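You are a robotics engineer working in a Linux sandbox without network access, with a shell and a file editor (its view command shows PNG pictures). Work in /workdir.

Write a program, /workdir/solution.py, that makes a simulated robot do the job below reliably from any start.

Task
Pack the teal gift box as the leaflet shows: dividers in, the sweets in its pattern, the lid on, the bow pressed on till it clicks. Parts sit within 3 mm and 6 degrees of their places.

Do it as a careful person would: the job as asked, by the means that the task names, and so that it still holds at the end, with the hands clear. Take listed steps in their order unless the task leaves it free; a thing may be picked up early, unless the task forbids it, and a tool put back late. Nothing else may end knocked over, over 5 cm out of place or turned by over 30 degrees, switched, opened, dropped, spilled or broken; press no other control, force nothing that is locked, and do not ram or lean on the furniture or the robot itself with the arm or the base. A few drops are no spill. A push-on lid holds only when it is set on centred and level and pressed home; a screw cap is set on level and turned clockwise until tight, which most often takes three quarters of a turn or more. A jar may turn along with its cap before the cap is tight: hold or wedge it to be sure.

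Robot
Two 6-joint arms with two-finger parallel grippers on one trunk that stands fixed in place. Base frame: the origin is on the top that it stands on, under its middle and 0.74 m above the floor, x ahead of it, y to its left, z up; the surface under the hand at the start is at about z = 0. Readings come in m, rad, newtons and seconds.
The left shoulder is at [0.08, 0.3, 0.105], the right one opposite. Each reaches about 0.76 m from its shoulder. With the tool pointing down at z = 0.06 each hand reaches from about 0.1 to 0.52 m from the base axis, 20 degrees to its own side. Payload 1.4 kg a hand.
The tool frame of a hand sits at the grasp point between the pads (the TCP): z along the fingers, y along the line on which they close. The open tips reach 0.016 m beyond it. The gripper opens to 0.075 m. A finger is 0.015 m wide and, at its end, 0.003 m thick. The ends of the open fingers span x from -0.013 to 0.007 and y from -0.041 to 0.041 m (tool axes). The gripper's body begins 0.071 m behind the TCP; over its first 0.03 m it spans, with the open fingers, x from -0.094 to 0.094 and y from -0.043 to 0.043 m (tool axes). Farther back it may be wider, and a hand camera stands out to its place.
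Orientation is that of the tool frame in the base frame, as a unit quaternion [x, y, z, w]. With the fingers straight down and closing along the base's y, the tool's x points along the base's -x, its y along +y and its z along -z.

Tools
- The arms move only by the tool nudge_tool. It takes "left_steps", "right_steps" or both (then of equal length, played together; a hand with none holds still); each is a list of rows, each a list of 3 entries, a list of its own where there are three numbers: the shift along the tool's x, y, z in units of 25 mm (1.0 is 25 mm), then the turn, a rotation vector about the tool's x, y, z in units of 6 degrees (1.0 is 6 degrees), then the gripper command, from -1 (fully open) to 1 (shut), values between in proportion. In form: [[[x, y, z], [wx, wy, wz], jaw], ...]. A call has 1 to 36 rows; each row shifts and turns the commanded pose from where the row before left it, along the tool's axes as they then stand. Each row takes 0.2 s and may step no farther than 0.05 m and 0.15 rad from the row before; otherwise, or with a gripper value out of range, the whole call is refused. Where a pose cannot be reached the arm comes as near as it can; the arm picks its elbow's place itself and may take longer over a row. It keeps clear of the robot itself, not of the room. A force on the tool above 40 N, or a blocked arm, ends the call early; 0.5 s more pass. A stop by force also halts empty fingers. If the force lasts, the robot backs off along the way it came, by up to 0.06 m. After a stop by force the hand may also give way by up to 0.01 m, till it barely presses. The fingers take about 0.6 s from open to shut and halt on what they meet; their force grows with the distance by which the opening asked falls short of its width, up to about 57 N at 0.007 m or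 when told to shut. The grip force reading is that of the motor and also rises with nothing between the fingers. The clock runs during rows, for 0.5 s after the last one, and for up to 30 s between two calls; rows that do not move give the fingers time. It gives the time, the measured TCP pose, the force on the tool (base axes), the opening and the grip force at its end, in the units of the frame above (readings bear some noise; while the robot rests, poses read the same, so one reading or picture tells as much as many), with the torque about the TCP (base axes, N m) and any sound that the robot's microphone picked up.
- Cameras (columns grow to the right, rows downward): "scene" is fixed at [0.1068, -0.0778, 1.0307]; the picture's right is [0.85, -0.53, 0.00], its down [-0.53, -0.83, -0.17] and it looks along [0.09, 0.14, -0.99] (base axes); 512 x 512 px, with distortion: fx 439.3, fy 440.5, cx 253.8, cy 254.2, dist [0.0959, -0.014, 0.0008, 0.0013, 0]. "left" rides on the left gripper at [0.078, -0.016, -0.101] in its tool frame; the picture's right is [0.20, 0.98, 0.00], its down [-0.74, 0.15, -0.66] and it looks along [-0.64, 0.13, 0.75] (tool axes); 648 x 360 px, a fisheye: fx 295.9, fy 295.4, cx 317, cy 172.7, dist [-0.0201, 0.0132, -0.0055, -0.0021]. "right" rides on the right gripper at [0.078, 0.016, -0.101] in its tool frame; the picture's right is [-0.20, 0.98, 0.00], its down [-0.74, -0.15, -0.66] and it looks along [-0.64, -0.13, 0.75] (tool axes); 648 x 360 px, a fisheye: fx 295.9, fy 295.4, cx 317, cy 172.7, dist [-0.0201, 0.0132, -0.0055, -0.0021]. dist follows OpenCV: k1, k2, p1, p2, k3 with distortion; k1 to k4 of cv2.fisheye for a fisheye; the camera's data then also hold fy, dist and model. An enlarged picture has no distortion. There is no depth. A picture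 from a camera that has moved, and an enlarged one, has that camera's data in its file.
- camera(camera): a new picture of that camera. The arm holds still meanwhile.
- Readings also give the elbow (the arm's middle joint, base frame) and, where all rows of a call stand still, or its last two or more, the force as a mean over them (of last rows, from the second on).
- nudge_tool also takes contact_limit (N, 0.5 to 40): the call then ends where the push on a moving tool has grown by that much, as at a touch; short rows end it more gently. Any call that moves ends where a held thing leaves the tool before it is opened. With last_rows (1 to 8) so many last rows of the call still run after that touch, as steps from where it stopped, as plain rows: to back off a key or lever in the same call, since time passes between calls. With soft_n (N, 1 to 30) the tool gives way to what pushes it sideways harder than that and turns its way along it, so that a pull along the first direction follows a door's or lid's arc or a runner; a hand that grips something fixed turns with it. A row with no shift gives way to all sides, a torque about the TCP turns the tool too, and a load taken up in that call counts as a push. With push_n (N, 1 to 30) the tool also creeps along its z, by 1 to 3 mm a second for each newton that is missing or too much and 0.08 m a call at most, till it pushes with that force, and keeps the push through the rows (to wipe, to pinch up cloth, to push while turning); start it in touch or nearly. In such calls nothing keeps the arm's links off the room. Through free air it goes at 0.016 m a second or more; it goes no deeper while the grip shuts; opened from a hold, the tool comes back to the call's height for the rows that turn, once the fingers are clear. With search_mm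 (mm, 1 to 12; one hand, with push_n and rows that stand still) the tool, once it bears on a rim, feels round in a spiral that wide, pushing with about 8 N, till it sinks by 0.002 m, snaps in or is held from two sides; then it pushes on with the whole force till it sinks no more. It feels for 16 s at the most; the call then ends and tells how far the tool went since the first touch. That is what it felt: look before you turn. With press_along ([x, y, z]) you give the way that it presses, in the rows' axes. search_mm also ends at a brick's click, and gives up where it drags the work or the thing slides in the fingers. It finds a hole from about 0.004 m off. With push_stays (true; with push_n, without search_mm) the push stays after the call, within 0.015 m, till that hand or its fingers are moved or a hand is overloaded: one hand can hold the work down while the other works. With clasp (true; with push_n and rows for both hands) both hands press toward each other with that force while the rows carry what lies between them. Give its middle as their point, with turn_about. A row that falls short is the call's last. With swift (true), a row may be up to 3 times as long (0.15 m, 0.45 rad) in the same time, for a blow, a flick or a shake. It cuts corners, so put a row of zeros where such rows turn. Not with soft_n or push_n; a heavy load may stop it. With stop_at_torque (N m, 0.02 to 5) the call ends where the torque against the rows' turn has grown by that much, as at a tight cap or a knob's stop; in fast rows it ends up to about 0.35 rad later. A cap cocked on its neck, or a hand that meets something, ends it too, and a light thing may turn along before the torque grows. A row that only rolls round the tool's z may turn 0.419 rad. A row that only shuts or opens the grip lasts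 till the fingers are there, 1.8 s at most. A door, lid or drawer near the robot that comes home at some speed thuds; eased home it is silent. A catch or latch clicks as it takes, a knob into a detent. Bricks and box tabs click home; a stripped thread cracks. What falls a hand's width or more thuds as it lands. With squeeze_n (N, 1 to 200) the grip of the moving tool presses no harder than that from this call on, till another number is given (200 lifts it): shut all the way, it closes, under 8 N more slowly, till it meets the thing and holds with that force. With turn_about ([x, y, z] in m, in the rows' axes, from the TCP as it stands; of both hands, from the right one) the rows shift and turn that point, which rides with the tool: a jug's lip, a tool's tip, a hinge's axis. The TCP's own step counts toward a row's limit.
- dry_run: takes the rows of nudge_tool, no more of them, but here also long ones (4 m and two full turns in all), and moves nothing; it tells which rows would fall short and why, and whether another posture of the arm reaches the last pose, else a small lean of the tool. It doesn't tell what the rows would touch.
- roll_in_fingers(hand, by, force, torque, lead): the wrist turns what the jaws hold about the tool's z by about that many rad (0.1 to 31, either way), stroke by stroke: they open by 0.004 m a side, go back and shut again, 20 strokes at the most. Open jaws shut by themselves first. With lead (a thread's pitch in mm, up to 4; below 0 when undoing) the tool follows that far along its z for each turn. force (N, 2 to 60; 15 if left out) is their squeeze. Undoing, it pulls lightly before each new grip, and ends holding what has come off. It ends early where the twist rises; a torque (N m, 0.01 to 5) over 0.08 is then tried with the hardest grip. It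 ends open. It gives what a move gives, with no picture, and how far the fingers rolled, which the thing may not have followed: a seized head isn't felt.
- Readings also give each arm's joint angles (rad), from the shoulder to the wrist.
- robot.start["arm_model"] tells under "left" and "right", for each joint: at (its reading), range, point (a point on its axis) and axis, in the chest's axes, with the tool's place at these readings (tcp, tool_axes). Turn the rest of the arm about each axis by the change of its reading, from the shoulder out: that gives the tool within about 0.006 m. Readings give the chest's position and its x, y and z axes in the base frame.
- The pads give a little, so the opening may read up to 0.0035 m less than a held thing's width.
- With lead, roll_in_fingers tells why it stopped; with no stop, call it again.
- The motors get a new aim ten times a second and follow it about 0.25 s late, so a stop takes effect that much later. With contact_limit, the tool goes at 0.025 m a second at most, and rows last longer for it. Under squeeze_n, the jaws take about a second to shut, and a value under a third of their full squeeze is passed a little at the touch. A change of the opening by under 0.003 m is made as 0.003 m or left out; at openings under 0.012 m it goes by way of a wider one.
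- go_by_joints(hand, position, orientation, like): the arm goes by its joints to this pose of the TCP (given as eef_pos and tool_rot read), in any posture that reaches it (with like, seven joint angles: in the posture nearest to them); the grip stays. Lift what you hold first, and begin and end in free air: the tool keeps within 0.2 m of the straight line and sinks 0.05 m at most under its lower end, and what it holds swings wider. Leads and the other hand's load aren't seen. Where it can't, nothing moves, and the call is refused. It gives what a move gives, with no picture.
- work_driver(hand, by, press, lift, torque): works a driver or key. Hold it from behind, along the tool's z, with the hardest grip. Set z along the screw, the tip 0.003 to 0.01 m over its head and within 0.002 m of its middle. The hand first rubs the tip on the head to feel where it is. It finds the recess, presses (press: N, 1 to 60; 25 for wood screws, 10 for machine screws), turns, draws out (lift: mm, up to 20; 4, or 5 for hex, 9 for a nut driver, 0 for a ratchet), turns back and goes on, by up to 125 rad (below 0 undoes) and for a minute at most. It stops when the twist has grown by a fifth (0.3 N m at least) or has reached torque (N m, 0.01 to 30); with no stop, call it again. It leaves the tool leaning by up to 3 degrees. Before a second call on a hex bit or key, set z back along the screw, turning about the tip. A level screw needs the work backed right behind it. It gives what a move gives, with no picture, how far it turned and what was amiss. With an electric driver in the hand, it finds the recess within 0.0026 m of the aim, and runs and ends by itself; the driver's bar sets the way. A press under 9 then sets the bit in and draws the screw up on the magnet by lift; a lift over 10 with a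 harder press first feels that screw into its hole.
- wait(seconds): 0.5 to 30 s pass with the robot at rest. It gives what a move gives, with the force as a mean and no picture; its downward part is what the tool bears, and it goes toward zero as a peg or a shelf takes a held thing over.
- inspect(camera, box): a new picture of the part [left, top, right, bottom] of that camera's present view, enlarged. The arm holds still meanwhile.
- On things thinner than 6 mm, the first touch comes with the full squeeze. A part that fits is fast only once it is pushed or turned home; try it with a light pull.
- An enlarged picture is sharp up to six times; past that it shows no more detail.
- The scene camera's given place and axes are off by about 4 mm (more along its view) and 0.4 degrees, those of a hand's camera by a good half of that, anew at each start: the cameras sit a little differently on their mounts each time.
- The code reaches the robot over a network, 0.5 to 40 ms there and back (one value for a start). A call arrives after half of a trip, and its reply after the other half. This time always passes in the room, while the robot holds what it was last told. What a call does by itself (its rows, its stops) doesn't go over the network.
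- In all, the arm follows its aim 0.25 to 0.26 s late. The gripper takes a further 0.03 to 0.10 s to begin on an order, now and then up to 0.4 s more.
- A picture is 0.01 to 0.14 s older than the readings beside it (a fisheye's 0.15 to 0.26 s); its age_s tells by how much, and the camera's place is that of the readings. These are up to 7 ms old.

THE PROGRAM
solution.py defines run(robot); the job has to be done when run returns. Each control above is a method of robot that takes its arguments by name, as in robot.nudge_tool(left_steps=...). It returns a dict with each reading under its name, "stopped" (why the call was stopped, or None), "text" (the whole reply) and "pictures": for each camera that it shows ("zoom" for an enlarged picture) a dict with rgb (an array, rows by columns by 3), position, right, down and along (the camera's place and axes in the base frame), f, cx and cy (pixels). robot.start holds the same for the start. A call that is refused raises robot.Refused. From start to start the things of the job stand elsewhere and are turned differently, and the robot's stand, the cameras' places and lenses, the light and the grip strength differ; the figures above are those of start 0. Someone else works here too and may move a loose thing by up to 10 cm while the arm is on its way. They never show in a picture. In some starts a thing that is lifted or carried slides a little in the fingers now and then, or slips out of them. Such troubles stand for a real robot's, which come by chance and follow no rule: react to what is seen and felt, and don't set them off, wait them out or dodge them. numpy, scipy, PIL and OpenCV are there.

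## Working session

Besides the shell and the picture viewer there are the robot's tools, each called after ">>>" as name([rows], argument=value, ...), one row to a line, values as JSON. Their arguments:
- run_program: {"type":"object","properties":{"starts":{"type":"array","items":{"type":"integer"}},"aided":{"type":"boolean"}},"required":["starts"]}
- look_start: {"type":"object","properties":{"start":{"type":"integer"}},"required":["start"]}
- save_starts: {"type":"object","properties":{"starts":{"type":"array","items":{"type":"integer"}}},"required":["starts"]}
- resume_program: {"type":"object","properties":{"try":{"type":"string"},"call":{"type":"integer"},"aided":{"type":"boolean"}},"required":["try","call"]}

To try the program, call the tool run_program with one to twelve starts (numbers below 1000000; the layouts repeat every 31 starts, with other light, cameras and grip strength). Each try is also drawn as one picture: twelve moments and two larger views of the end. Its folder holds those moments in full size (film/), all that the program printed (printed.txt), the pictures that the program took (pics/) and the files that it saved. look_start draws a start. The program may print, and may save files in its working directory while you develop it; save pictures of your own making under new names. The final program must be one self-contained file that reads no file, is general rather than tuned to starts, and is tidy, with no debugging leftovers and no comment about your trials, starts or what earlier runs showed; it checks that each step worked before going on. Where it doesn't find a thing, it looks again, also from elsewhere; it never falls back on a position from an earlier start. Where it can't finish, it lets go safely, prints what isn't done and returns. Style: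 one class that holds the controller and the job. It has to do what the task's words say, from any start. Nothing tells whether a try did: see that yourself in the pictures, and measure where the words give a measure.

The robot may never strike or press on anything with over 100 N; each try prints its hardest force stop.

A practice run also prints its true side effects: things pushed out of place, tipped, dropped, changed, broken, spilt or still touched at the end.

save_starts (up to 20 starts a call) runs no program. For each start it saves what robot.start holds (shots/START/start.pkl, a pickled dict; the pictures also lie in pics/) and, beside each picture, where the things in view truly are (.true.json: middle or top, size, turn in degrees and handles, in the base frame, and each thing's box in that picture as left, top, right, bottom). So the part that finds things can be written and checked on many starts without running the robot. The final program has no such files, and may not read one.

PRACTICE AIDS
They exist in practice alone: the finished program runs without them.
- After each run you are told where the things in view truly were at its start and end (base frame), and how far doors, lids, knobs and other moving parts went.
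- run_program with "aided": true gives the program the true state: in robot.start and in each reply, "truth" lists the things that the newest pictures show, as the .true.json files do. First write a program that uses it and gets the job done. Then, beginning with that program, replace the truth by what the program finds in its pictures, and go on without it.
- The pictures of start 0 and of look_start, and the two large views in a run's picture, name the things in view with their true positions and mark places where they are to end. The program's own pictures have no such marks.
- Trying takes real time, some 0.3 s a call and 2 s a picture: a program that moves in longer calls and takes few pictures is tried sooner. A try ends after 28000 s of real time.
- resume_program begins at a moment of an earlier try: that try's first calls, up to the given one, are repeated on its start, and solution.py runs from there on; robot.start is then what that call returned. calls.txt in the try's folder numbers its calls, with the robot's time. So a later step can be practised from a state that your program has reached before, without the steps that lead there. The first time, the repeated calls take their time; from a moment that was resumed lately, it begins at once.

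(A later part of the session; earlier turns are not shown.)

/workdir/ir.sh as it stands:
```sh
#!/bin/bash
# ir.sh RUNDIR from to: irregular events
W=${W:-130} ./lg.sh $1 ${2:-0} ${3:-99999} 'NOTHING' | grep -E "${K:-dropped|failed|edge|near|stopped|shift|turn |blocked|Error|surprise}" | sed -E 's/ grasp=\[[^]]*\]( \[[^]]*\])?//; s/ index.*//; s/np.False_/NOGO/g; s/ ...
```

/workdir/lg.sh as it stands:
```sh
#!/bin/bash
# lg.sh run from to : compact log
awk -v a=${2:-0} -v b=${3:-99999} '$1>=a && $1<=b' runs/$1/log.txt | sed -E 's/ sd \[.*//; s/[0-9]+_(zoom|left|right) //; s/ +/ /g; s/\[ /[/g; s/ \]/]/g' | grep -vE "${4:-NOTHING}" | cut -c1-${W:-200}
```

>>> run_program(starts=[313,326,322,318,101,332,208,316], aided=true)

```text
start 313: the program ran to its end; ended at 431 s after 214 calls; force stops 0; side effects: none; picture: runs/042_start313/film.png
truly, at the start (base frame, m): teal gift box middle [0.18, -0.086, 0.013], turned 17.0 degrees; long divider middle [0.23, 0.205, 0.017], turned -53.0 degrees; long divider middle [0.258, 0.226, 0.017], turned -53.0 degrees; short divider middle [0.286, 0.247, 0.017], turned -53.0 degrees; short divider middle [0.314, 0.268, 0.017], turned -53.0 degrees; short divider middle [0.342, 0.289, 0.017], turned -53.0 degrees; chocolate sweet middle [0.354, -0.25, 0.019], turned -88.0 degrees; chocolate sweet middle [0.356, -0.31, 0.019], turned -51.0 degrees; chocolate sweet middle [0.359, -0.37, 0.019], turned -14.0 degrees; chocolate sweet middle [0.361, -0.429, 0.019], turned 23.0 degrees; coconut sweet middle [0.414, -0.247, 0.019], turned -51.0 degrees; coconut sweet middle [0.416, -0.307, 0.019], turned -14.0 degrees; coconut sweet middle [0.419, -0.367, 0.019], turned 23.0 degrees; coconut sweet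 middle [0.421, -0.427, 0.019], turned 60.0 degrees; pink sweet middle [0.474, -0.245, 0.019], turned -14.0 degrees; pink sweet middle [0.476, -0.305, 0.019], turned 23.0 degrees
truly, at the end (base frame, m): teal gift box middle [0.18, -0.086, 0.013], turned 17.0 degrees; long divider middle [0.23, 0.205, 0.017], turned -53.0 degrees; long divider middle [0.258, 0.226, 0.017], turned -53.0 degrees; short divider middle [0.286, 0.247, 0.017], turned -53.0 degrees; short divider middle [0.314, 0.268, 0.017], turned -53.0 degrees; short divider middle [0.342, 0.289, 0.017], turned -53.0 degrees; chocolate sweet middle [0.354, -0.25, 0.019], turned -88.0 degrees; chocolate sweet middle [0.356, -0.31, 0.019], turned -51.0 degrees; chocolate sweet middle [0.359, -0.37, 0.019], turned -14.0 degrees; chocolate sweet middle [0.361, -0.429, 0.019], turned 23.0 degrees; coconut sweet middle [0.414, -0.247, 0.019], turned -51.0 degrees; coconut sweet middle [0.416, -0.307, 0.019], turned -14.0 degrees; coconut sweet middle [0.419, -0.367, 0.019], turned 23.0 degrees; coconut sweet middle [0.421, -0.427, 0.019], turned 60.0 degrees; pink sweet middle [0.474, -0.245, 0.019], turned -14.0 degrees; pink sweet middle [0.476, -0.305, 0.019], turned 23.0 degrees
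True []
real 528 s cpu 38

start 326: the program ran to its end; ended at 252 s after 131 calls; force stops 0; side effects: none; picture: runs/042_start326/film.png
truly, at the start (base frame, m): teal gift box middle [0.218, 0.009, 0.013], turned 2.0 degrees; long divider middle [0.298, 0.279, 0.017], turned -95.0 degrees; long divider middle [0.333, 0.275, 0.017], turned -95.0 degrees; short divider middle [0.368, 0.272, 0.017], turned -95.0 degrees; short divider middle [0.403, 0.269, 0.017], turned -95.0 degrees; short divider middle [0.437, 0.266, 0.017], turned -95.0 degrees; chocolate sweet middle [0.182, -0.243, 0.019], turned -81.0 degrees; chocolate sweet middle [0.191, -0.303, 0.019], turned -44.0 degrees; chocolate sweet middle [0.2, -0.362, 0.019], turned -7.0 degrees; chocolate sweet middle [0.209, -0.421, 0.019], turned 30.0 degrees; coconut sweet middle [0.241, -0.234, 0.019], turned -44.0 degrees; coconut sweet middle [0.25, -0.294, 0.019], turned -7.0 degrees; coconut sweet middle [0.259, -0.353, 0.019], turned 30.0 degrees; coconut sweet middle [0.268, -0.412, 0.019], turned 67.0 degrees; pink sweet middle [0.301, -0.225, 0.019], turned -7.0 degrees; pink sweet middle [0.31, -0.285, 0.019], turned 30.0 degrees
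truly, at the end (base frame, m): teal gift box middle [0.218, 0.01, 0.013], turned 2.0 degrees; long divider middle [0.298, 0.279, 0.017], turned -95.0 degrees; long divider middle [0.333, 0.275, 0.017], turned -95.0 degrees; short divider middle [0.368, 0.272, 0.017], turned -95.0 degrees; short divider middle [0.403, 0.269, 0.017], turned -95.0 degrees; short divider middle [0.437, 0.266, 0.017], turned -95.0 degrees; chocolate sweet middle [0.182, -0.243, 0.019], turned -81.0 degrees; chocolate sweet middle [0.191, -0.303, 0.019], turned -44.0 degrees; chocolate sweet middle [0.2, -0.362, 0.019], turned -7.0 degrees; chocolate sweet middle [0.209, -0.421, 0.019], turned 30.0 degrees; coconut sweet middle [0.241, -0.234, 0.019], turned -44.0 degrees; coconut sweet middle [0.25, -0.294, 0.019], turned -7.0 degrees; coconut sweet middle [0.259, -0.353, 0.019], turned 30.0 degrees; coconut sweet middle [0.268, -0.412, 0.019], turned 67.0 degrees; pink sweet middle [0.301, -0.225, 0.019], turned -7.0 degrees; pink sweet middle [0.31, -0.285, 0.019], turned 30.0 degrees
True []
real 320 s cpu 24

start 322: the program ran to its end; ended at 220 s after 118 calls; force stops 0; side effects: none; picture: runs/042_start322/film.png
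truly, at the start (base frame, m): teal gift box middle [0.25, 0.24, 0.013], turned -50.0 degrees; long divider middle [0.134, 0.475, 0.017], turned -70.0 degrees; long divider middle [0.167, 0.487, 0.017], turned -70.0 degrees; short divider middle [0.2, 0.499, 0.017], turned -70.0 degrees; short divider middle [0.233, 0.511, 0.017], turned -70.0 degrees; short divider middle [0.266, 0.523, 0.017], turned -70.0 degrees; chocolate sweet middle [0.298, 0.039, 0.019], turned -101.0 degrees; chocolate sweet middle [0.287, -0.02, 0.019], turned -64.0 degrees; chocolate sweet middle [0.275, -0.079, 0.019], turned -27.0 degrees; chocolate sweet middle [0.263, -0.137, 0.019], turned 10.0 degrees; coconut sweet middle [0.357, 0.028, 0.019], turned -64.0 degrees; coconut sweet middle [0.345, -0.031, 0.019], turned -27.0 degrees; coconut sweet middle [0.334, -0.09, 0.019], turned 10.0 degrees; coconut sweet middle [0.322, -0.149, 0.019], turned 47.0 degrees; pink sweet middle [0.416, 0.016, 0.019], turned -27.0 degrees; pink sweet middle [0.404, -0.043, 0.019], turned 10.0 degrees
truly, at the end (base frame, m): teal gift box middle [0.252, 0.24, 0.013], turned -50.0 degrees; long divider middle [0.134, 0.475, 0.017], turned -70.0 degrees; long divider middle [0.167, 0.487, 0.017], turned -70.0 degrees; short divider middle [0.2, 0.499, 0.017], turned -70.0 degrees; short divider middle [0.233, 0.511, 0.017], turned -70.0 degrees; short divider middle [0.266, 0.523, 0.017], turned -70.0 degrees; chocolate sweet middle [0.298, 0.039, 0.019], turned -101.0 degrees; chocolate sweet middle [0.287, -0.02, 0.019], turned -64.0 degrees; chocolate sweet middle [0.275, -0.079, 0.019], turned -27.0 degrees; chocolate sweet middle [0.263, -0.137, 0.019], turned 10.0 degrees; coconut sweet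 middle [0.357, 0.028, 0.019], turned -64.0 degrees; coconut sweet middle [0.345, -0.031, 0.019], turned -27.0 degrees; coconut sweet middle [0.322, -0.149, 0.019], turned 47.0 degrees; pink sweet middle [0.416, 0.016, 0.019], turned -27.0 degrees; pink sweet middle [0.404, -0.043, 0.019], turned 10.0 degrees; pink sweet middle [0.393, -0.102, 0.019], turned 47.0 degrees
True []
real 294 s cpu 21

start 318: the program ran to its end; ended at 470 s after 216 calls; force stops 0; side effects: none; picture: runs/042_start318/film.png
truly, at the start (base frame, m): teal gift box middle [0.203, 0.021, 0.013], turned 174.0 degrees; long divider middle [0.28, 0.278, 0.017], turned -106.0 degrees; long divider middle [0.314, 0.269, 0.017], turned -106.0 degrees; short divider middle [0.348, 0.259, 0.017], turned -106.0 degrees; short divider middle [0.381, 0.249, 0.017], turned -106.0 degrees; short divider middle [0.415, 0.239, 0.017], turned -106.0 degrees; chocolate sweet middle [0.277, -0.166, 0.019], turned -91.0 degrees; chocolate sweet middle [0.276, -0.226, 0.019], turned -54.0 degrees; chocolate sweet middle [0.275, -0.286, 0.019], turned -17.0 degrees; chocolate sweet middle [0.273, -0.346, 0.019], turned 20.0 degrees; coconut sweet middle [0.337, -0.167, 0.019], turned -54.0 degrees; coconut sweet middle [0.336, -0.227, 0.019], turned -17.0 degrees; coconut sweet middle [0.335, -0.287, 0.019], turned 20.0 degrees; coconut sweet middle [0.333, -0.347, 0.019], turned 57.0 degrees; pink sweet middle [0.397, -0.169, 0.019], turned -17.0 degrees; pink sweet middle [0.396, -0.229, 0.019], turned 20.0 degrees
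truly, at the end (base frame, m): teal gift box middle [0.203, 0.02, 0.013], turned 174.0 degrees; long divider middle [0.28, 0.278, 0.017], turned -106.0 degrees; long divider middle [0.314, 0.269, 0.017], turned -106.0 degrees; short divider middle [0.348, 0.259, 0.017], turned -106.0 degrees; short divider middle [0.381, 0.249, 0.017], turned -106.0 degrees; short divider middle [0.415, 0.239, 0.017], turned -106.0 degrees; chocolate sweet middle [0.277, -0.166, 0.019], turned -91.0 degrees; chocolate sweet middle [0.276, -0.226, 0.019], turned -54.0 degrees; chocolate sweet middle [0.275, -0.286, 0.019], turned -17.0 degrees; chocolate sweet middle [0.273, -0.346, 0.019], turned 20.0 degrees; coconut sweet middle [0.337, -0.167, 0.019], turned -54.0 degrees; coconut sweet middle [0.336, -0.227, 0.019], turned -17.0 degrees; coconut sweet middle [0.335, -0.287, 0.019], turned 20.0 degrees; coconut sweet middle [0.333, -0.347, 0.019], turned 57.0 degrees; pink sweet middle [0.397, -0.169, 0.019], turned -17.0 degrees; pink sweet middle [0.396, -0.229, 0.019], turned 20.0 degrees
True []
real 552 s cpu 46

start 101: the program ran to its end; ended at 331 s after 159 calls; force stops 0; side effects: none; picture: runs/042_start101/film.png
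truly, at the start (base frame, m): teal gift box middle [0.203, 0.021, 0.013], turned 174.0 degrees; long divider middle [0.28, 0.278, 0.017], turned -106.0 degrees; long divider middle [0.314, 0.269, 0.017], turned -106.0 degrees; short divider middle [0.348, 0.259, 0.017], turned -106.0 degrees; short divider middle [0.381, 0.249, 0.017], turned -106.0 degrees; short divider middle [0.415, 0.239, 0.017], turned -106.0 degrees; chocolate sweet middle [0.277, -0.166, 0.019], turned -91.0 degrees; chocolate sweet middle [0.276, -0.226, 0.019], turned -54.0 degrees; chocolate sweet middle [0.275, -0.286, 0.019], turned -17.0 degrees; chocolate sweet middle [0.273, -0.346, 0.019], turned 20.0 degrees; coconut sweet middle [0.337, -0.167, 0.019], turned -54.0 degrees; coconut sweet middle [0.336, -0.227, 0.019], turned -17.0 degrees; coconut sweet middle [0.335, -0.287, 0.019], turned 20.0 degrees; coconut sweet middle [0.333, -0.347, 0.019], turned 57.0 degrees; pink sweet middle [0.397, -0.169, 0.019], turned -17.0 degrees; pink sweet middle [0.396, -0.229, 0.019], turned 20.0 degrees
truly, at the end (base frame, m): teal gift box middle [0.203, 0.021, 0.013], turned 174.0 degrees; long divider middle [0.28, 0.278, 0.017], turned -106.0 degrees; long divider middle [0.314, 0.269, 0.017], turned -106.0 degrees; short divider middle [0.348, 0.259, 0.017], turned -106.0 degrees; short divider middle [0.381, 0.249, 0.017], turned -106.0 degrees; short divider middle [0.415, 0.239, 0.017], turned -106.0 degrees; chocolate sweet middle [0.277, -0.166, 0.019], turned -91.0 degrees; chocolate sweet middle [0.276, -0.226, 0.019], turned -54.0 degrees; chocolate sweet middle [0.275, -0.286, 0.019], turned -17.0 degrees; chocolate sweet middle [0.273, -0.346, 0.019], turned 20.0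 degrees; coconut sweet middle [0.337, -0.167, 0.019], turned -54.0 degrees; coconut sweet middle [0.336, -0.227, 0.019], turned -17.0 degrees; coconut sweet middle [0.335, -0.287, 0.019], turned 20.0 degrees; coconut sweet middle [0.333, -0.347, 0.019], turned 57.0 degrees; pink sweet middle [0.397, -0.169, 0.019], turned -17.0 degrees; pink sweet middle [0.396, -0.229, 0.019], turned 20.0 degrees
True []
real 402 s cpu 24

start 332: the program ran to its end; ended at 256 s after 134 calls; force stops 0; side effects: none; picture: runs/042_start332/film.png
truly, at the start (base frame, m): teal gift box middle [0.214, -0.061, 0.013], turned 38.0 degrees; long divider middle [0.22, 0.178, 0.017], turned -73.0 degrees; long divider middle [0.254, 0.188, 0.017], turned -73.0 degrees; short divider middle [0.287, 0.198, 0.017], turned -73.0 degrees; short divider middle [0.321, 0.208, 0.017], turned -73.0 degrees; short divider middle [0.354, 0.218, 0.017], turned -73.0 degrees; chocolate sweet middle [0.24, -0.301, 0.019], turned -109.0 degrees; chocolate sweet middle [0.22, -0.358, 0.019], turned -72.0 degrees; chocolate sweet middle [0.201, -0.415, 0.019], turned -35.0 degrees; chocolate sweet middle [0.182, -0.471, 0.019], turned 2.0 degrees; coconut sweet middle [0.296, -0.32, 0.019], turned -72.0 degrees; coconut sweet middle [0.277, -0.377, 0.019], turned -35.0 degrees; coconut sweet middle [0.258, -0.434, 0.019], turned 2.0 degrees; coconut sweet middle [0.238, -0.491, 0.019], turned 39.0 degrees; pink sweet middle [0.353, -0.34, 0.019], turned -35.0 degrees; pink sweet middle [0.334, -0.396, 0.019], turned 2.0 degrees
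truly, at the end (base frame, m): teal gift box middle [0.214, -0.062, 0.013], turned 38.0 degrees; long divider middle [0.22, 0.178, 0.017], turned -73.0 degrees; long divider middle [0.254, 0.188, 0.017], turned -73.0 degrees; short divider middle [0.287, 0.198, 0.017], turned -73.0 degrees; short divider middle [0.321, 0.208, 0.017], turned -73.0 degrees; short divider middle [0.354, 0.218, 0.017], turned -73.0 degrees; chocolate sweet middle [0.24, -0.301, 0.019], turned -109.0 degrees; chocolate sweet middle [0.22, -0.358, 0.019], turned -72.0 degrees; chocolate sweet middle [0.201, -0.415, 0.019], turned -35.0 degrees; chocolate sweet middle [0.182, -0.471, 0.019], turned 2.0 degrees; coconut sweet middle [0.296, -0.32, 0.019], turned -72.0 degrees; coconut sweet middle [0.277, -0.377, 0.019], turned -35.0 degrees; coconut sweet middle [0.258, -0.434, 0.019], turned 2.0 degrees; coconut sweet middle [0.238, -0.491, 0.019], turned 39.0 degrees; pink sweet middle [0.353, -0.34, 0.019], turned -35.0 degrees; pink sweet middle [0.334, -0.396, 0.019], turned 2.0 degrees
True []
real 328 s cpu 24

start 208: the program ran to its end; ended at 1220 s after 513 calls; force stops 0; side effects: none; picture: runs/042_start208/film.png
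truly, at the start (base frame, m): teal gift box middle [0.214, -0.061, 0.013], turned 38.0 degrees; long divider middle [0.22, 0.178, 0.017], turned -73.0 degrees; long divider middle [0.254, 0.188, 0.017], turned -73.0 degrees; short divider middle [0.287, 0.198, 0.017], turned -73.0 degrees; short divider middle [0.321, 0.208, 0.017], turned -73.0 degrees; short divider middle [0.354, 0.218, 0.017], turned -73.0 degrees; chocolate sweet middle [0.24, -0.301, 0.019], turned -109.0 degrees; chocolate sweet middle [0.22, -0.358, 0.019], turned -72.0 degrees; chocolate sweet middle [0.201, -0.415, 0.019], turned -35.0 degrees; chocolate sweet middle [0.182, -0.471, 0.019], turned 2.0 degrees; coconut sweet middle [0.296, -0.32, 0.019], turned -72.0 degrees; coconut sweet middle [0.277, -0.377, 0.019], turned -35.0 degrees; coconut sweet middle [0.258, -0.434, 0.019], turned 2.0 degrees; coconut sweet middle [0.238, -0.491, 0.019], turned 39.0 degrees; pink sweet middle [0.353, -0.34, 0.019], turned -35.0 degrees; pink sweet middle [0.334, -0.396, 0.019], turned 2.0 degrees
truly, at the end (base frame, m): teal gift box middle [0.214, -0.061, 0.013], turned 38.0 degrees; long divider middle [0.22, 0.178, 0.017], turned -73.0 degrees; long divider middle [0.254, 0.188, 0.017], turned -73.0 degrees; short divider middle [0.287, 0.198, 0.017], turned -73.0 degrees; short divider middle [0.321, 0.208, 0.017], turned -73.0 degrees; short divider middle [0.354, 0.218, 0.017], turned -73.0 degrees; chocolate sweet middle [0.24, -0.301, 0.019], turned -109.0 degrees; chocolate sweet middle [0.22, -0.358, 0.019], turned -72.0 degrees; chocolate sweet middle [0.201, -0.415, 0.019], turned -35.0 degrees; chocolate sweet middle [0.182, -0.471, 0.019], turned 2.0 degrees; coconut sweet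 middle [0.296, -0.32, 0.019], turned -72.0 degrees; coconut sweet middle [0.277, -0.377, 0.019], turned -35.0 degrees; coconut sweet middle [0.258, -0.434, 0.019], turned 2.0 degrees; coconut sweet middle [0.238, -0.491, 0.019], turned 39.0 degrees; pink sweet middle [0.353, -0.34, 0.019], turned -35.0 degrees; pink sweet middle [0.334, -0.396, 0.019], turned 2.0 degrees
True []
real 1352 s cpu 114

start 316: the program ran to its end; ended at 244 s after 121 calls; force stops 0; side effects: none; picture: runs/042_start316/film.png
truly, at the start (base frame, m): teal gift box middle [0.232, -0.031, 0.013], turned -105.0 degrees; long divider middle [0.184, 0.241, 0.017], turned -68.0 degrees; long divider middle [0.216, 0.254, 0.017], turned -68.0 degrees; short divider middle [0.249, 0.267, 0.017], turned -68.0 degrees; short divider middle [0.281, 0.281, 0.017], turned -68.0 degrees; short divider middle [0.313, 0.294, 0.017], turned -68.0 degrees; chocolate sweet middle [0.177, -0.235, 0.019], turned -88.0 degrees; chocolate sweet middle [0.18, -0.295, 0.019], turned -51.0 degrees; chocolate sweet middle [0.182, -0.355, 0.019], turned -14.0 degrees; chocolate sweet middle [0.185, -0.415, 0.019], turned 23.0 degrees; coconut sweet middle [0.237, -0.233, 0.019], turned -51.0 degrees; coconut sweet middle [0.24, -0.293, 0.019], turned -14.0 degrees; coconut sweet middle [0.242, -0.353, 0.019], turned 23.0 degrees; coconut sweet middle [0.245, -0.413, 0.019], turned 60.0 degrees; pink sweet middle [0.297, -0.23, 0.019], turned -14.0 degrees; pink sweet middle [0.3, -0.29, 0.019], turned 23.0 degrees
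truly, at the end (base frame, m): teal gift box middle [0.232, -0.032, 0.013], turned -105.0 degrees; long divider middle [0.184, 0.241, 0.017], turned -68.0 degrees; long divider middle [0.216, 0.254, 0.017], turned -68.0 degrees; short divider middle [0.249, 0.267, 0.017], turned -68.0 degrees; short divider middle [0.281, 0.281, 0.017], turned -68.0 degrees; short divider middle [0.313, 0.294, 0.017], turned -68.0 degrees; chocolate sweet middle [0.177, -0.235, 0.019], turned -88.0 degrees; chocolate sweet middle [0.18, -0.295, 0.019], turned -51.0 degrees; chocolate sweet middle [0.182, -0.355, 0.019], turned -14.0 degrees; chocolate sweet middle [0.185, -0.415, 0.019], turned 23.0 degrees; coconut sweet middle [0.237, -0.233, 0.019], turned -51.0 degrees; coconut sweet middle [0.24, -0.293, 0.019], turned -14.0 degrees; coconut sweet middle [0.242, -0.353, 0.019], turned 23.0 degrees; coconut sweet middle [0.245, -0.413, 0.019], turned 60.0 degrees; pink sweet middle [0.297, -0.23, 0.019], turned -14.0 degrees; pink sweet middle [0.3, -0.29, 0.019], turned 23.0 degrees
True []
real 301 s cpu 18
```

```bash
cd /workdir
for d in runs/042_start*; do echo "${d#runs/042_} $(./lg.sh ${d#runs/} 0 99999 'fit|creep|settle|held|search|calib|grip |part=|displaced' | sed -n '/kind=bow/,$p' | sed -E 's/^[0-9]+ (t[0-9]+ )?//; s/miss=\[[^ ]+ [^ ]+ /z/; s/F=\[[^ ]+ [^ ]+ /F/; s/drift=\[([^ ]+ [^ ]+ [^ ]+) .*/d\1/; s/ F=.*clicked=.*//; s/ est .*//; s/\]//g; s/pushing/P/; s/pressed/E/; s/SOUND //; s/plan kind=bow hand=(.).*cost=([0-9.]+).*/PLAN\1 \2/; s/stopped.*/STOP/; s/ tilt.*//' | tr '\n' '|' | cut -c1-520)"; done
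```

```text
start101 PLANl 2.277|down z-2. F0.0|P F14.8 d-3.7 -1. -3.1|E z-1.9|snap|P F20.8 d-4.7 -1.8 -5.4|half F9.8 d-2.4 -1. -2.8|loose F7.9 d-5.9 -3.6 -8.|E z3.5|check z0.9|
start208 PLANl 0.835|down z-2.4 F-3.4|P F15.2 d-0.1 3. -2.5|E z-2.|snap|P F21.2 d0. 5.8 -6.|half F9.8 d0.1 1.5 -2.5|loose F8.3 d-1.6 3.5 -4.|E z0.7|check z0.9|
start313 PLANl 0.447|down z-1.7 F-1.6|skipped |E z-1.7|skipped |E z-1.7|skipped |E z-1.7|skipped |E z-1.7|check z1.8|PLANr 2.004|down z-1.7 F0.5|P F15.4 d-0. 0.4 -0.8|E z-1.6|snap|P F20.4 d0.6 -0.1 -2.3|half F11.0 d0.5 0.1 -1.5|loose F6.3 d1.2 2.1 -5.9|E z3.1|check z0.5|
start316 PLANl 0.596|down z-1.4 F-3.5|P F15.7 d-2. 1. -1.8|E z-1.4|snap|P F22.1 d-2.5 2. -3.7|half F8.8 d-0.6 0.8 -2.|loose F8.0 d-0.7 3.9 -2.1|E z-0.4|check z0.7|
start318 PLANl 1.869|STOP|failed |PLANl 3.891|failed |PLANl 4.869|down z-1.6 F-0.8|skipped |E z-1.6|skipped |E z-1.6|skipped |E z-1.6|skipped |E z-1.6|check z2.1|PLANr 2.225|down z-1.7 F1.3|snap|P F16.5 d-2.1 0. -2.9|half F7.9 d-1. -0.3 -1.8|loose F6.2 d-3.1 -1.8 -5.5|E z1.1|check z0.9|
start322 PLANl 1.48|down z-1.4 F-0.5|P F15.4 d-1. 3. -2.9|E z-1.4|snap|P F19.9 d-2.3 3.9 -5.|half F11.2 d-0.1 2.7 -2.|loose F9.6 d-2.1 1.7 -2.2|E z0.2|check z1.|
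start326 PLANl 1.282|down z-2.2 F-0.3|P F16.9 d2.3 1.6 -2.4|E z-2.1|snap|P F21.4 d2.7 1.9 -4.|half F10.4 d2.4 1.5 -2.9|loose F9.1 d4.2 1.9 -5.|E z0.2|check z1.2|
start332 PLANl 0.835|down z-1.6 F-1.5|P F15.3 d0.8 3. -2.3|E z-1.4|snap|P F21.4 d-0.4 4. -4.6|half F11.4 d0.7 2. -2.3|loose F9.6 d0.2 3.1 -4.7|E z1.8|check z0.6|
```

```bash
cd /workdir && K='plan|failed|stopped|search|calib|check' ./ir.sh 042_start208 | head -60; ls; ls runs 2>/dev/null | tail -5
```

```text
0 search name=box looks=0 found=[]
8 search name=box looks=1 found=[]
15 search name=box looks=2 found=[]
36 search name=box looks=3 found=[[206.0, -45.0]]
64 search name=box looks=0 found=[]
73 search name=box looks=1 found=[]
81 search name=box looks=2 found=[]
102 search name=box looks=3 found=[[218.0, -57.0]]
103 calibrated sighted=6 shift=[-1.9 -4.7 -5. 0.3 0.1 -0.2]
103 search name=box looks=0 found=[]
111 search name=box looks=1 found=[]
118 search name=box looks=2 found=[]
139 search name=box looks=3 found=[[200.0, -48.0]]
167 search name=box looks=0 found=[]
176 search name=box looks=1 found=[]
184 search name=box looks=2 found=[]
205 search name=box looks=3 found=[[214.0, -57.0]]
206 calibrated sighted=6 shift=[-1.7 -4.1 -4.4 0.3 0.1 -0.1]
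206 search name=box looks=0 found=[]
214 search name=box looks=1 found=[]
221 search name=box looks=2 found=[]
243 search name=box looks=3 found=[[200.0, -48.0]]
271 search name=box looks=0 found=[]
280 search name=box looks=1 found=[]
288 search name=box looks=2 found=[]
309 search name=box looks=3 found=[[218.0, -57.0]]
310 calibrated sighted=6 shift=[-1.8 -4.3 -4.7 0.3 0.1 -0.1]
310 search name=box looks=0 found=[]
318 search name=box looks=1 found=[]
325 search name=box looks=2 found=[]
347 search name=box looks=3 found=[[202.0, -48.0]]
375 search name=box looks=0 found=[]
384 search name=box looks=1 found=[]
392 search name=box looks=2 found=[]
414 search name=box looks=3 found=[[218.0, -57.0]]
415 calibrated sighted=6 shift=[-1.6 -4.1 -4.6 0.3 0.1 0.]
415 search name=lid looks=3 found=[[457.0, -137.0]]
415 search name=lid looks=3 found=[[457.0, -137.0]]
415 plan kind=lid hand=right cost=1.589 source=[456.6 -137.1 0.] [0. 0. 0.]
462 check
462 search name=bow looks=3 found=[[518.0, 23.0]]
462 search name=bow looks=3 found=[[518.0, 23.0]]
462 plan kind=bow hand=left cost=0.835 source=[518.3 22.7 0.] [0. 0. 180.]
511 check
A.npy
D.pkl
Ts.pkl
a1.txt
a2.txt
bowfit.pkl
boxfits.pkl
build.py
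bx0.py
dev.py
e1.py
e10.py
e11.py
e12.py
e13.py
e14.py
e15.py
e16.py
e17.py
e18.py
e19.py
e2.py
e20.py
e3.py
e4.py
e5.py
e6.py
e7.py
e8.py
e9.py
ed.py
ev.py
ex2.py
exlib.py
ir.sh
items.pkl
kin.py
lay.py
lg.sh
m1.py
mont.py
odd.sh
odd2.sh
off.py
p.py
p1.py
p2.py
pics
place.pkl
runs
shots
sm.sh
solution.py
src
src_023
src_024
src_032
src_035
src_036
src_039
src_041
src_old
start0
t.py
t1.py
t10.py
t11.py
t12.py
t12b.py
t13.py
t14.py
t15.py
t16.py
t17.py
t18.py
t19.py
t2.py
t20.py
t21.py
t22.py
t23.py
t24.py
t25.py
t26.py
t27.py
t28.py
t29.py
t3.py
t30.py
t31.py
t32.py
t33.py
t34.py
t35.py
t36.py
t37.py
t38.py
t39.py
t4.py
t40.py
t41.py
t42.py
t43.py
t44.py
t45.py
t46.py
t47.py
t48.py
t49.py
t5.py
t50.py
t51.py
t52.py
t53.py
t54.py
t55.py
t56.py
t57.py
t58.py
t59.py
t6.py
t60.py
t61.py
t62.py
t63.py
t64.py
t65.py
t66.py
t67.py
t68.py
t69.py
t7.py
t70.py
t71.py
t72.py
t73.py
t74.py
t75.py
t76.py
t77.py
t78.py
t79.py
t8.py
t80.py
t81.py
t82.py
t83.py
t84.py
t85.py
t86.py
t9.py
tr.py
v
views.pkl
042_start316
042_start318
042_start322
042_start326
042_start332
```

```bash
cd /workdir && cat ir.sh lg.sh build.py; wc -l src/*
```

```text
#!/bin/bash
# ir.sh RUNDIR from to: irregular events
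W=${W:-130} ./lg.sh $1 ${2:-0} ${3:-99999} 'NOTHING' | grep -E "${K:-dropped|failed|edge|near|stopped|shift|turn |blocked|Error|surprise}" | sed -E 's/ grasp=\[[^]]*\]( \[[^]]*\])?//; s/ index.*//; s/np.False_/NOGO/g; s/ miss=.*//; s/ t[0-9]+//; s/array//g; s/stopped why=//'
#!/bin/bash
# lg.sh run from to : compact log
awk -v a=${2:-0} -v b=${3:-99999} '$1>=a && $1<=b' runs/$1/log.txt | sed -E 's/ sd \[.*//; s/[0-9]+_(zoom|left|right) //; s/ +/ /g; s/\[ /[/g; s/ \]/]/g' | grep -vE "${4:-NOTHING}" | cut -c1-${W:-200}
import sys,glob
src=''.join(open(f).read() for f in sorted(glob.glob('/workdir/src/*.py')))
if sys.argv[1:]==['final']:
    src=''.join(l for l in src.splitlines(True) if '#dev' not in l)
else:
    src+=open('/workdir/dev.py').read()+''.join(open(f).read() for f in sys.argv[1:])
compile(src,'solution.py','exec');open('/workdir/solution.py','w').write(src);print(len(src.splitlines()),'lines')
   241 src/a_geom.py
   222 src/b_fit.py
    65 src/c_kin.py
    80 src/d_parts.py
   244 src/e_find.py
   429 src/f_robot.py
   899 src/g_job.py
  2180 total
```

```bash
cd /workdir && cat e9.py; ./lg.sh 042_start208 0 104 | head -60; ls runs/042_start208 runs/042_start208/pics | head -30; cat runs/042_start208/printed.txt | tail
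```

```text
def experiment(p):
    p.calibrate();p.review_due=False
    skip=[int(p.robot.start['left_eef_pos'][0]*1e4)%3==0]*4;press=p.press
    def pressing(hand,force):
        if p.kind.name=='bow' and skip and skip.pop(): return p.note('skipped')
        press(hand,force)
    p.press=pressing
    for kind in STEPS[-2:]: p.pack_all(kind)
    p.park(*HANDS);print(p.clicked,p.faults)
0 t0 search name=box looks=0 found=[]
8 t10 search name=box looks=1 found=[]
15 t18 search name=box looks=2 found=[]
36 t82 search name=box looks=3 found=[[206.0, -45.0]]
37 t82 fit teal share 0.98 n 63 d [1.2 -18.3 9.3] [-0.5 -0.1 1.7]
42 t107 fit dark share 0.63 n 83 d [-0.3 2.4 2.7] [-0.1 -0.2 0.]
43 t107 fit teal share 0.98 n 228 d [-1.7 -1.2 1.4] [1.4 -0.2 2.1]
45 t114 fit dark share 0.63 n 74 d [-0. 0.2 -0.] [-0. -0.2 0.]
46 t114 fit teal share 1.00 n 362 d [1.8 0.1 0.1] [1.1 -0.3 0.]
49 t126 fit dark share 0.62 n 74 d [-0.1 0. -0.2] [0. -0.3 0.1]
50 t126 fit teal share 0.74 n 253 d [1. 0.7 0.8] [-0.6 -0.3 0.5]
56 t154 fit dark share 0.68 n 90 d [-1.7 1.3 3.7] [0.1 -0.2 -0.1]
57 t154 fit teal share 0.95 n 289 d [7.2 7.6 2.5] [3.1 2. -2.8]
59 t161 fit dark share 0.64 n 82 d [-0. -0. -0.3] [-0.1 -0.1 -0.1]
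60 t161 fit teal share 1.00 n 260 d [1.1 -1.1 0.2] [-0.3 0.3 -0.2]
63 t173 fit dark share 0.58 n 70 d [0.1 -0. -0.3] [-0. -0.1 0.]
64 t173 fit teal share 1.00 n 269 d [-2. -0.8 -0.3] [0.2 0.7 -0.1]
64 t173 search name=box looks=0 found=[]
73 t184 search name=box looks=1 found=[]
81 t193 search name=box looks=2 found=[]
102 t253 search name=box looks=3 found=[[218.0, -57.0]]
103 t253 fit teal share 1.00 n 42 d [-2.8 -3.8 0.8] [-0. -0.1 -1.6]
103 t253 calibrated sighted=6 shift=[-1.9 -4.7 -5. 0.3 0.1 -0.2]
103 t253 search name=box looks=0 found=[]
runs/042_start208:
calls.txt
film
film.png
log.pkl
log.txt
pics
printed.txt
solution.py

runs/042_start208/pics:
000_left.json
000_left.png
000_right.json
000_right.png
000_scene.json
000_scene.png
004_zoom.json
004_zoom.png
005_zoom.json
005_zoom.png
006_zoom.json
006_zoom.png
007_zoom.json
007_zoom.png
008_zoom.json
008_zoom.png
009_zoom.json
009_zoom.png
012_zoom.json
True []
real 1352 s cpu 114
```

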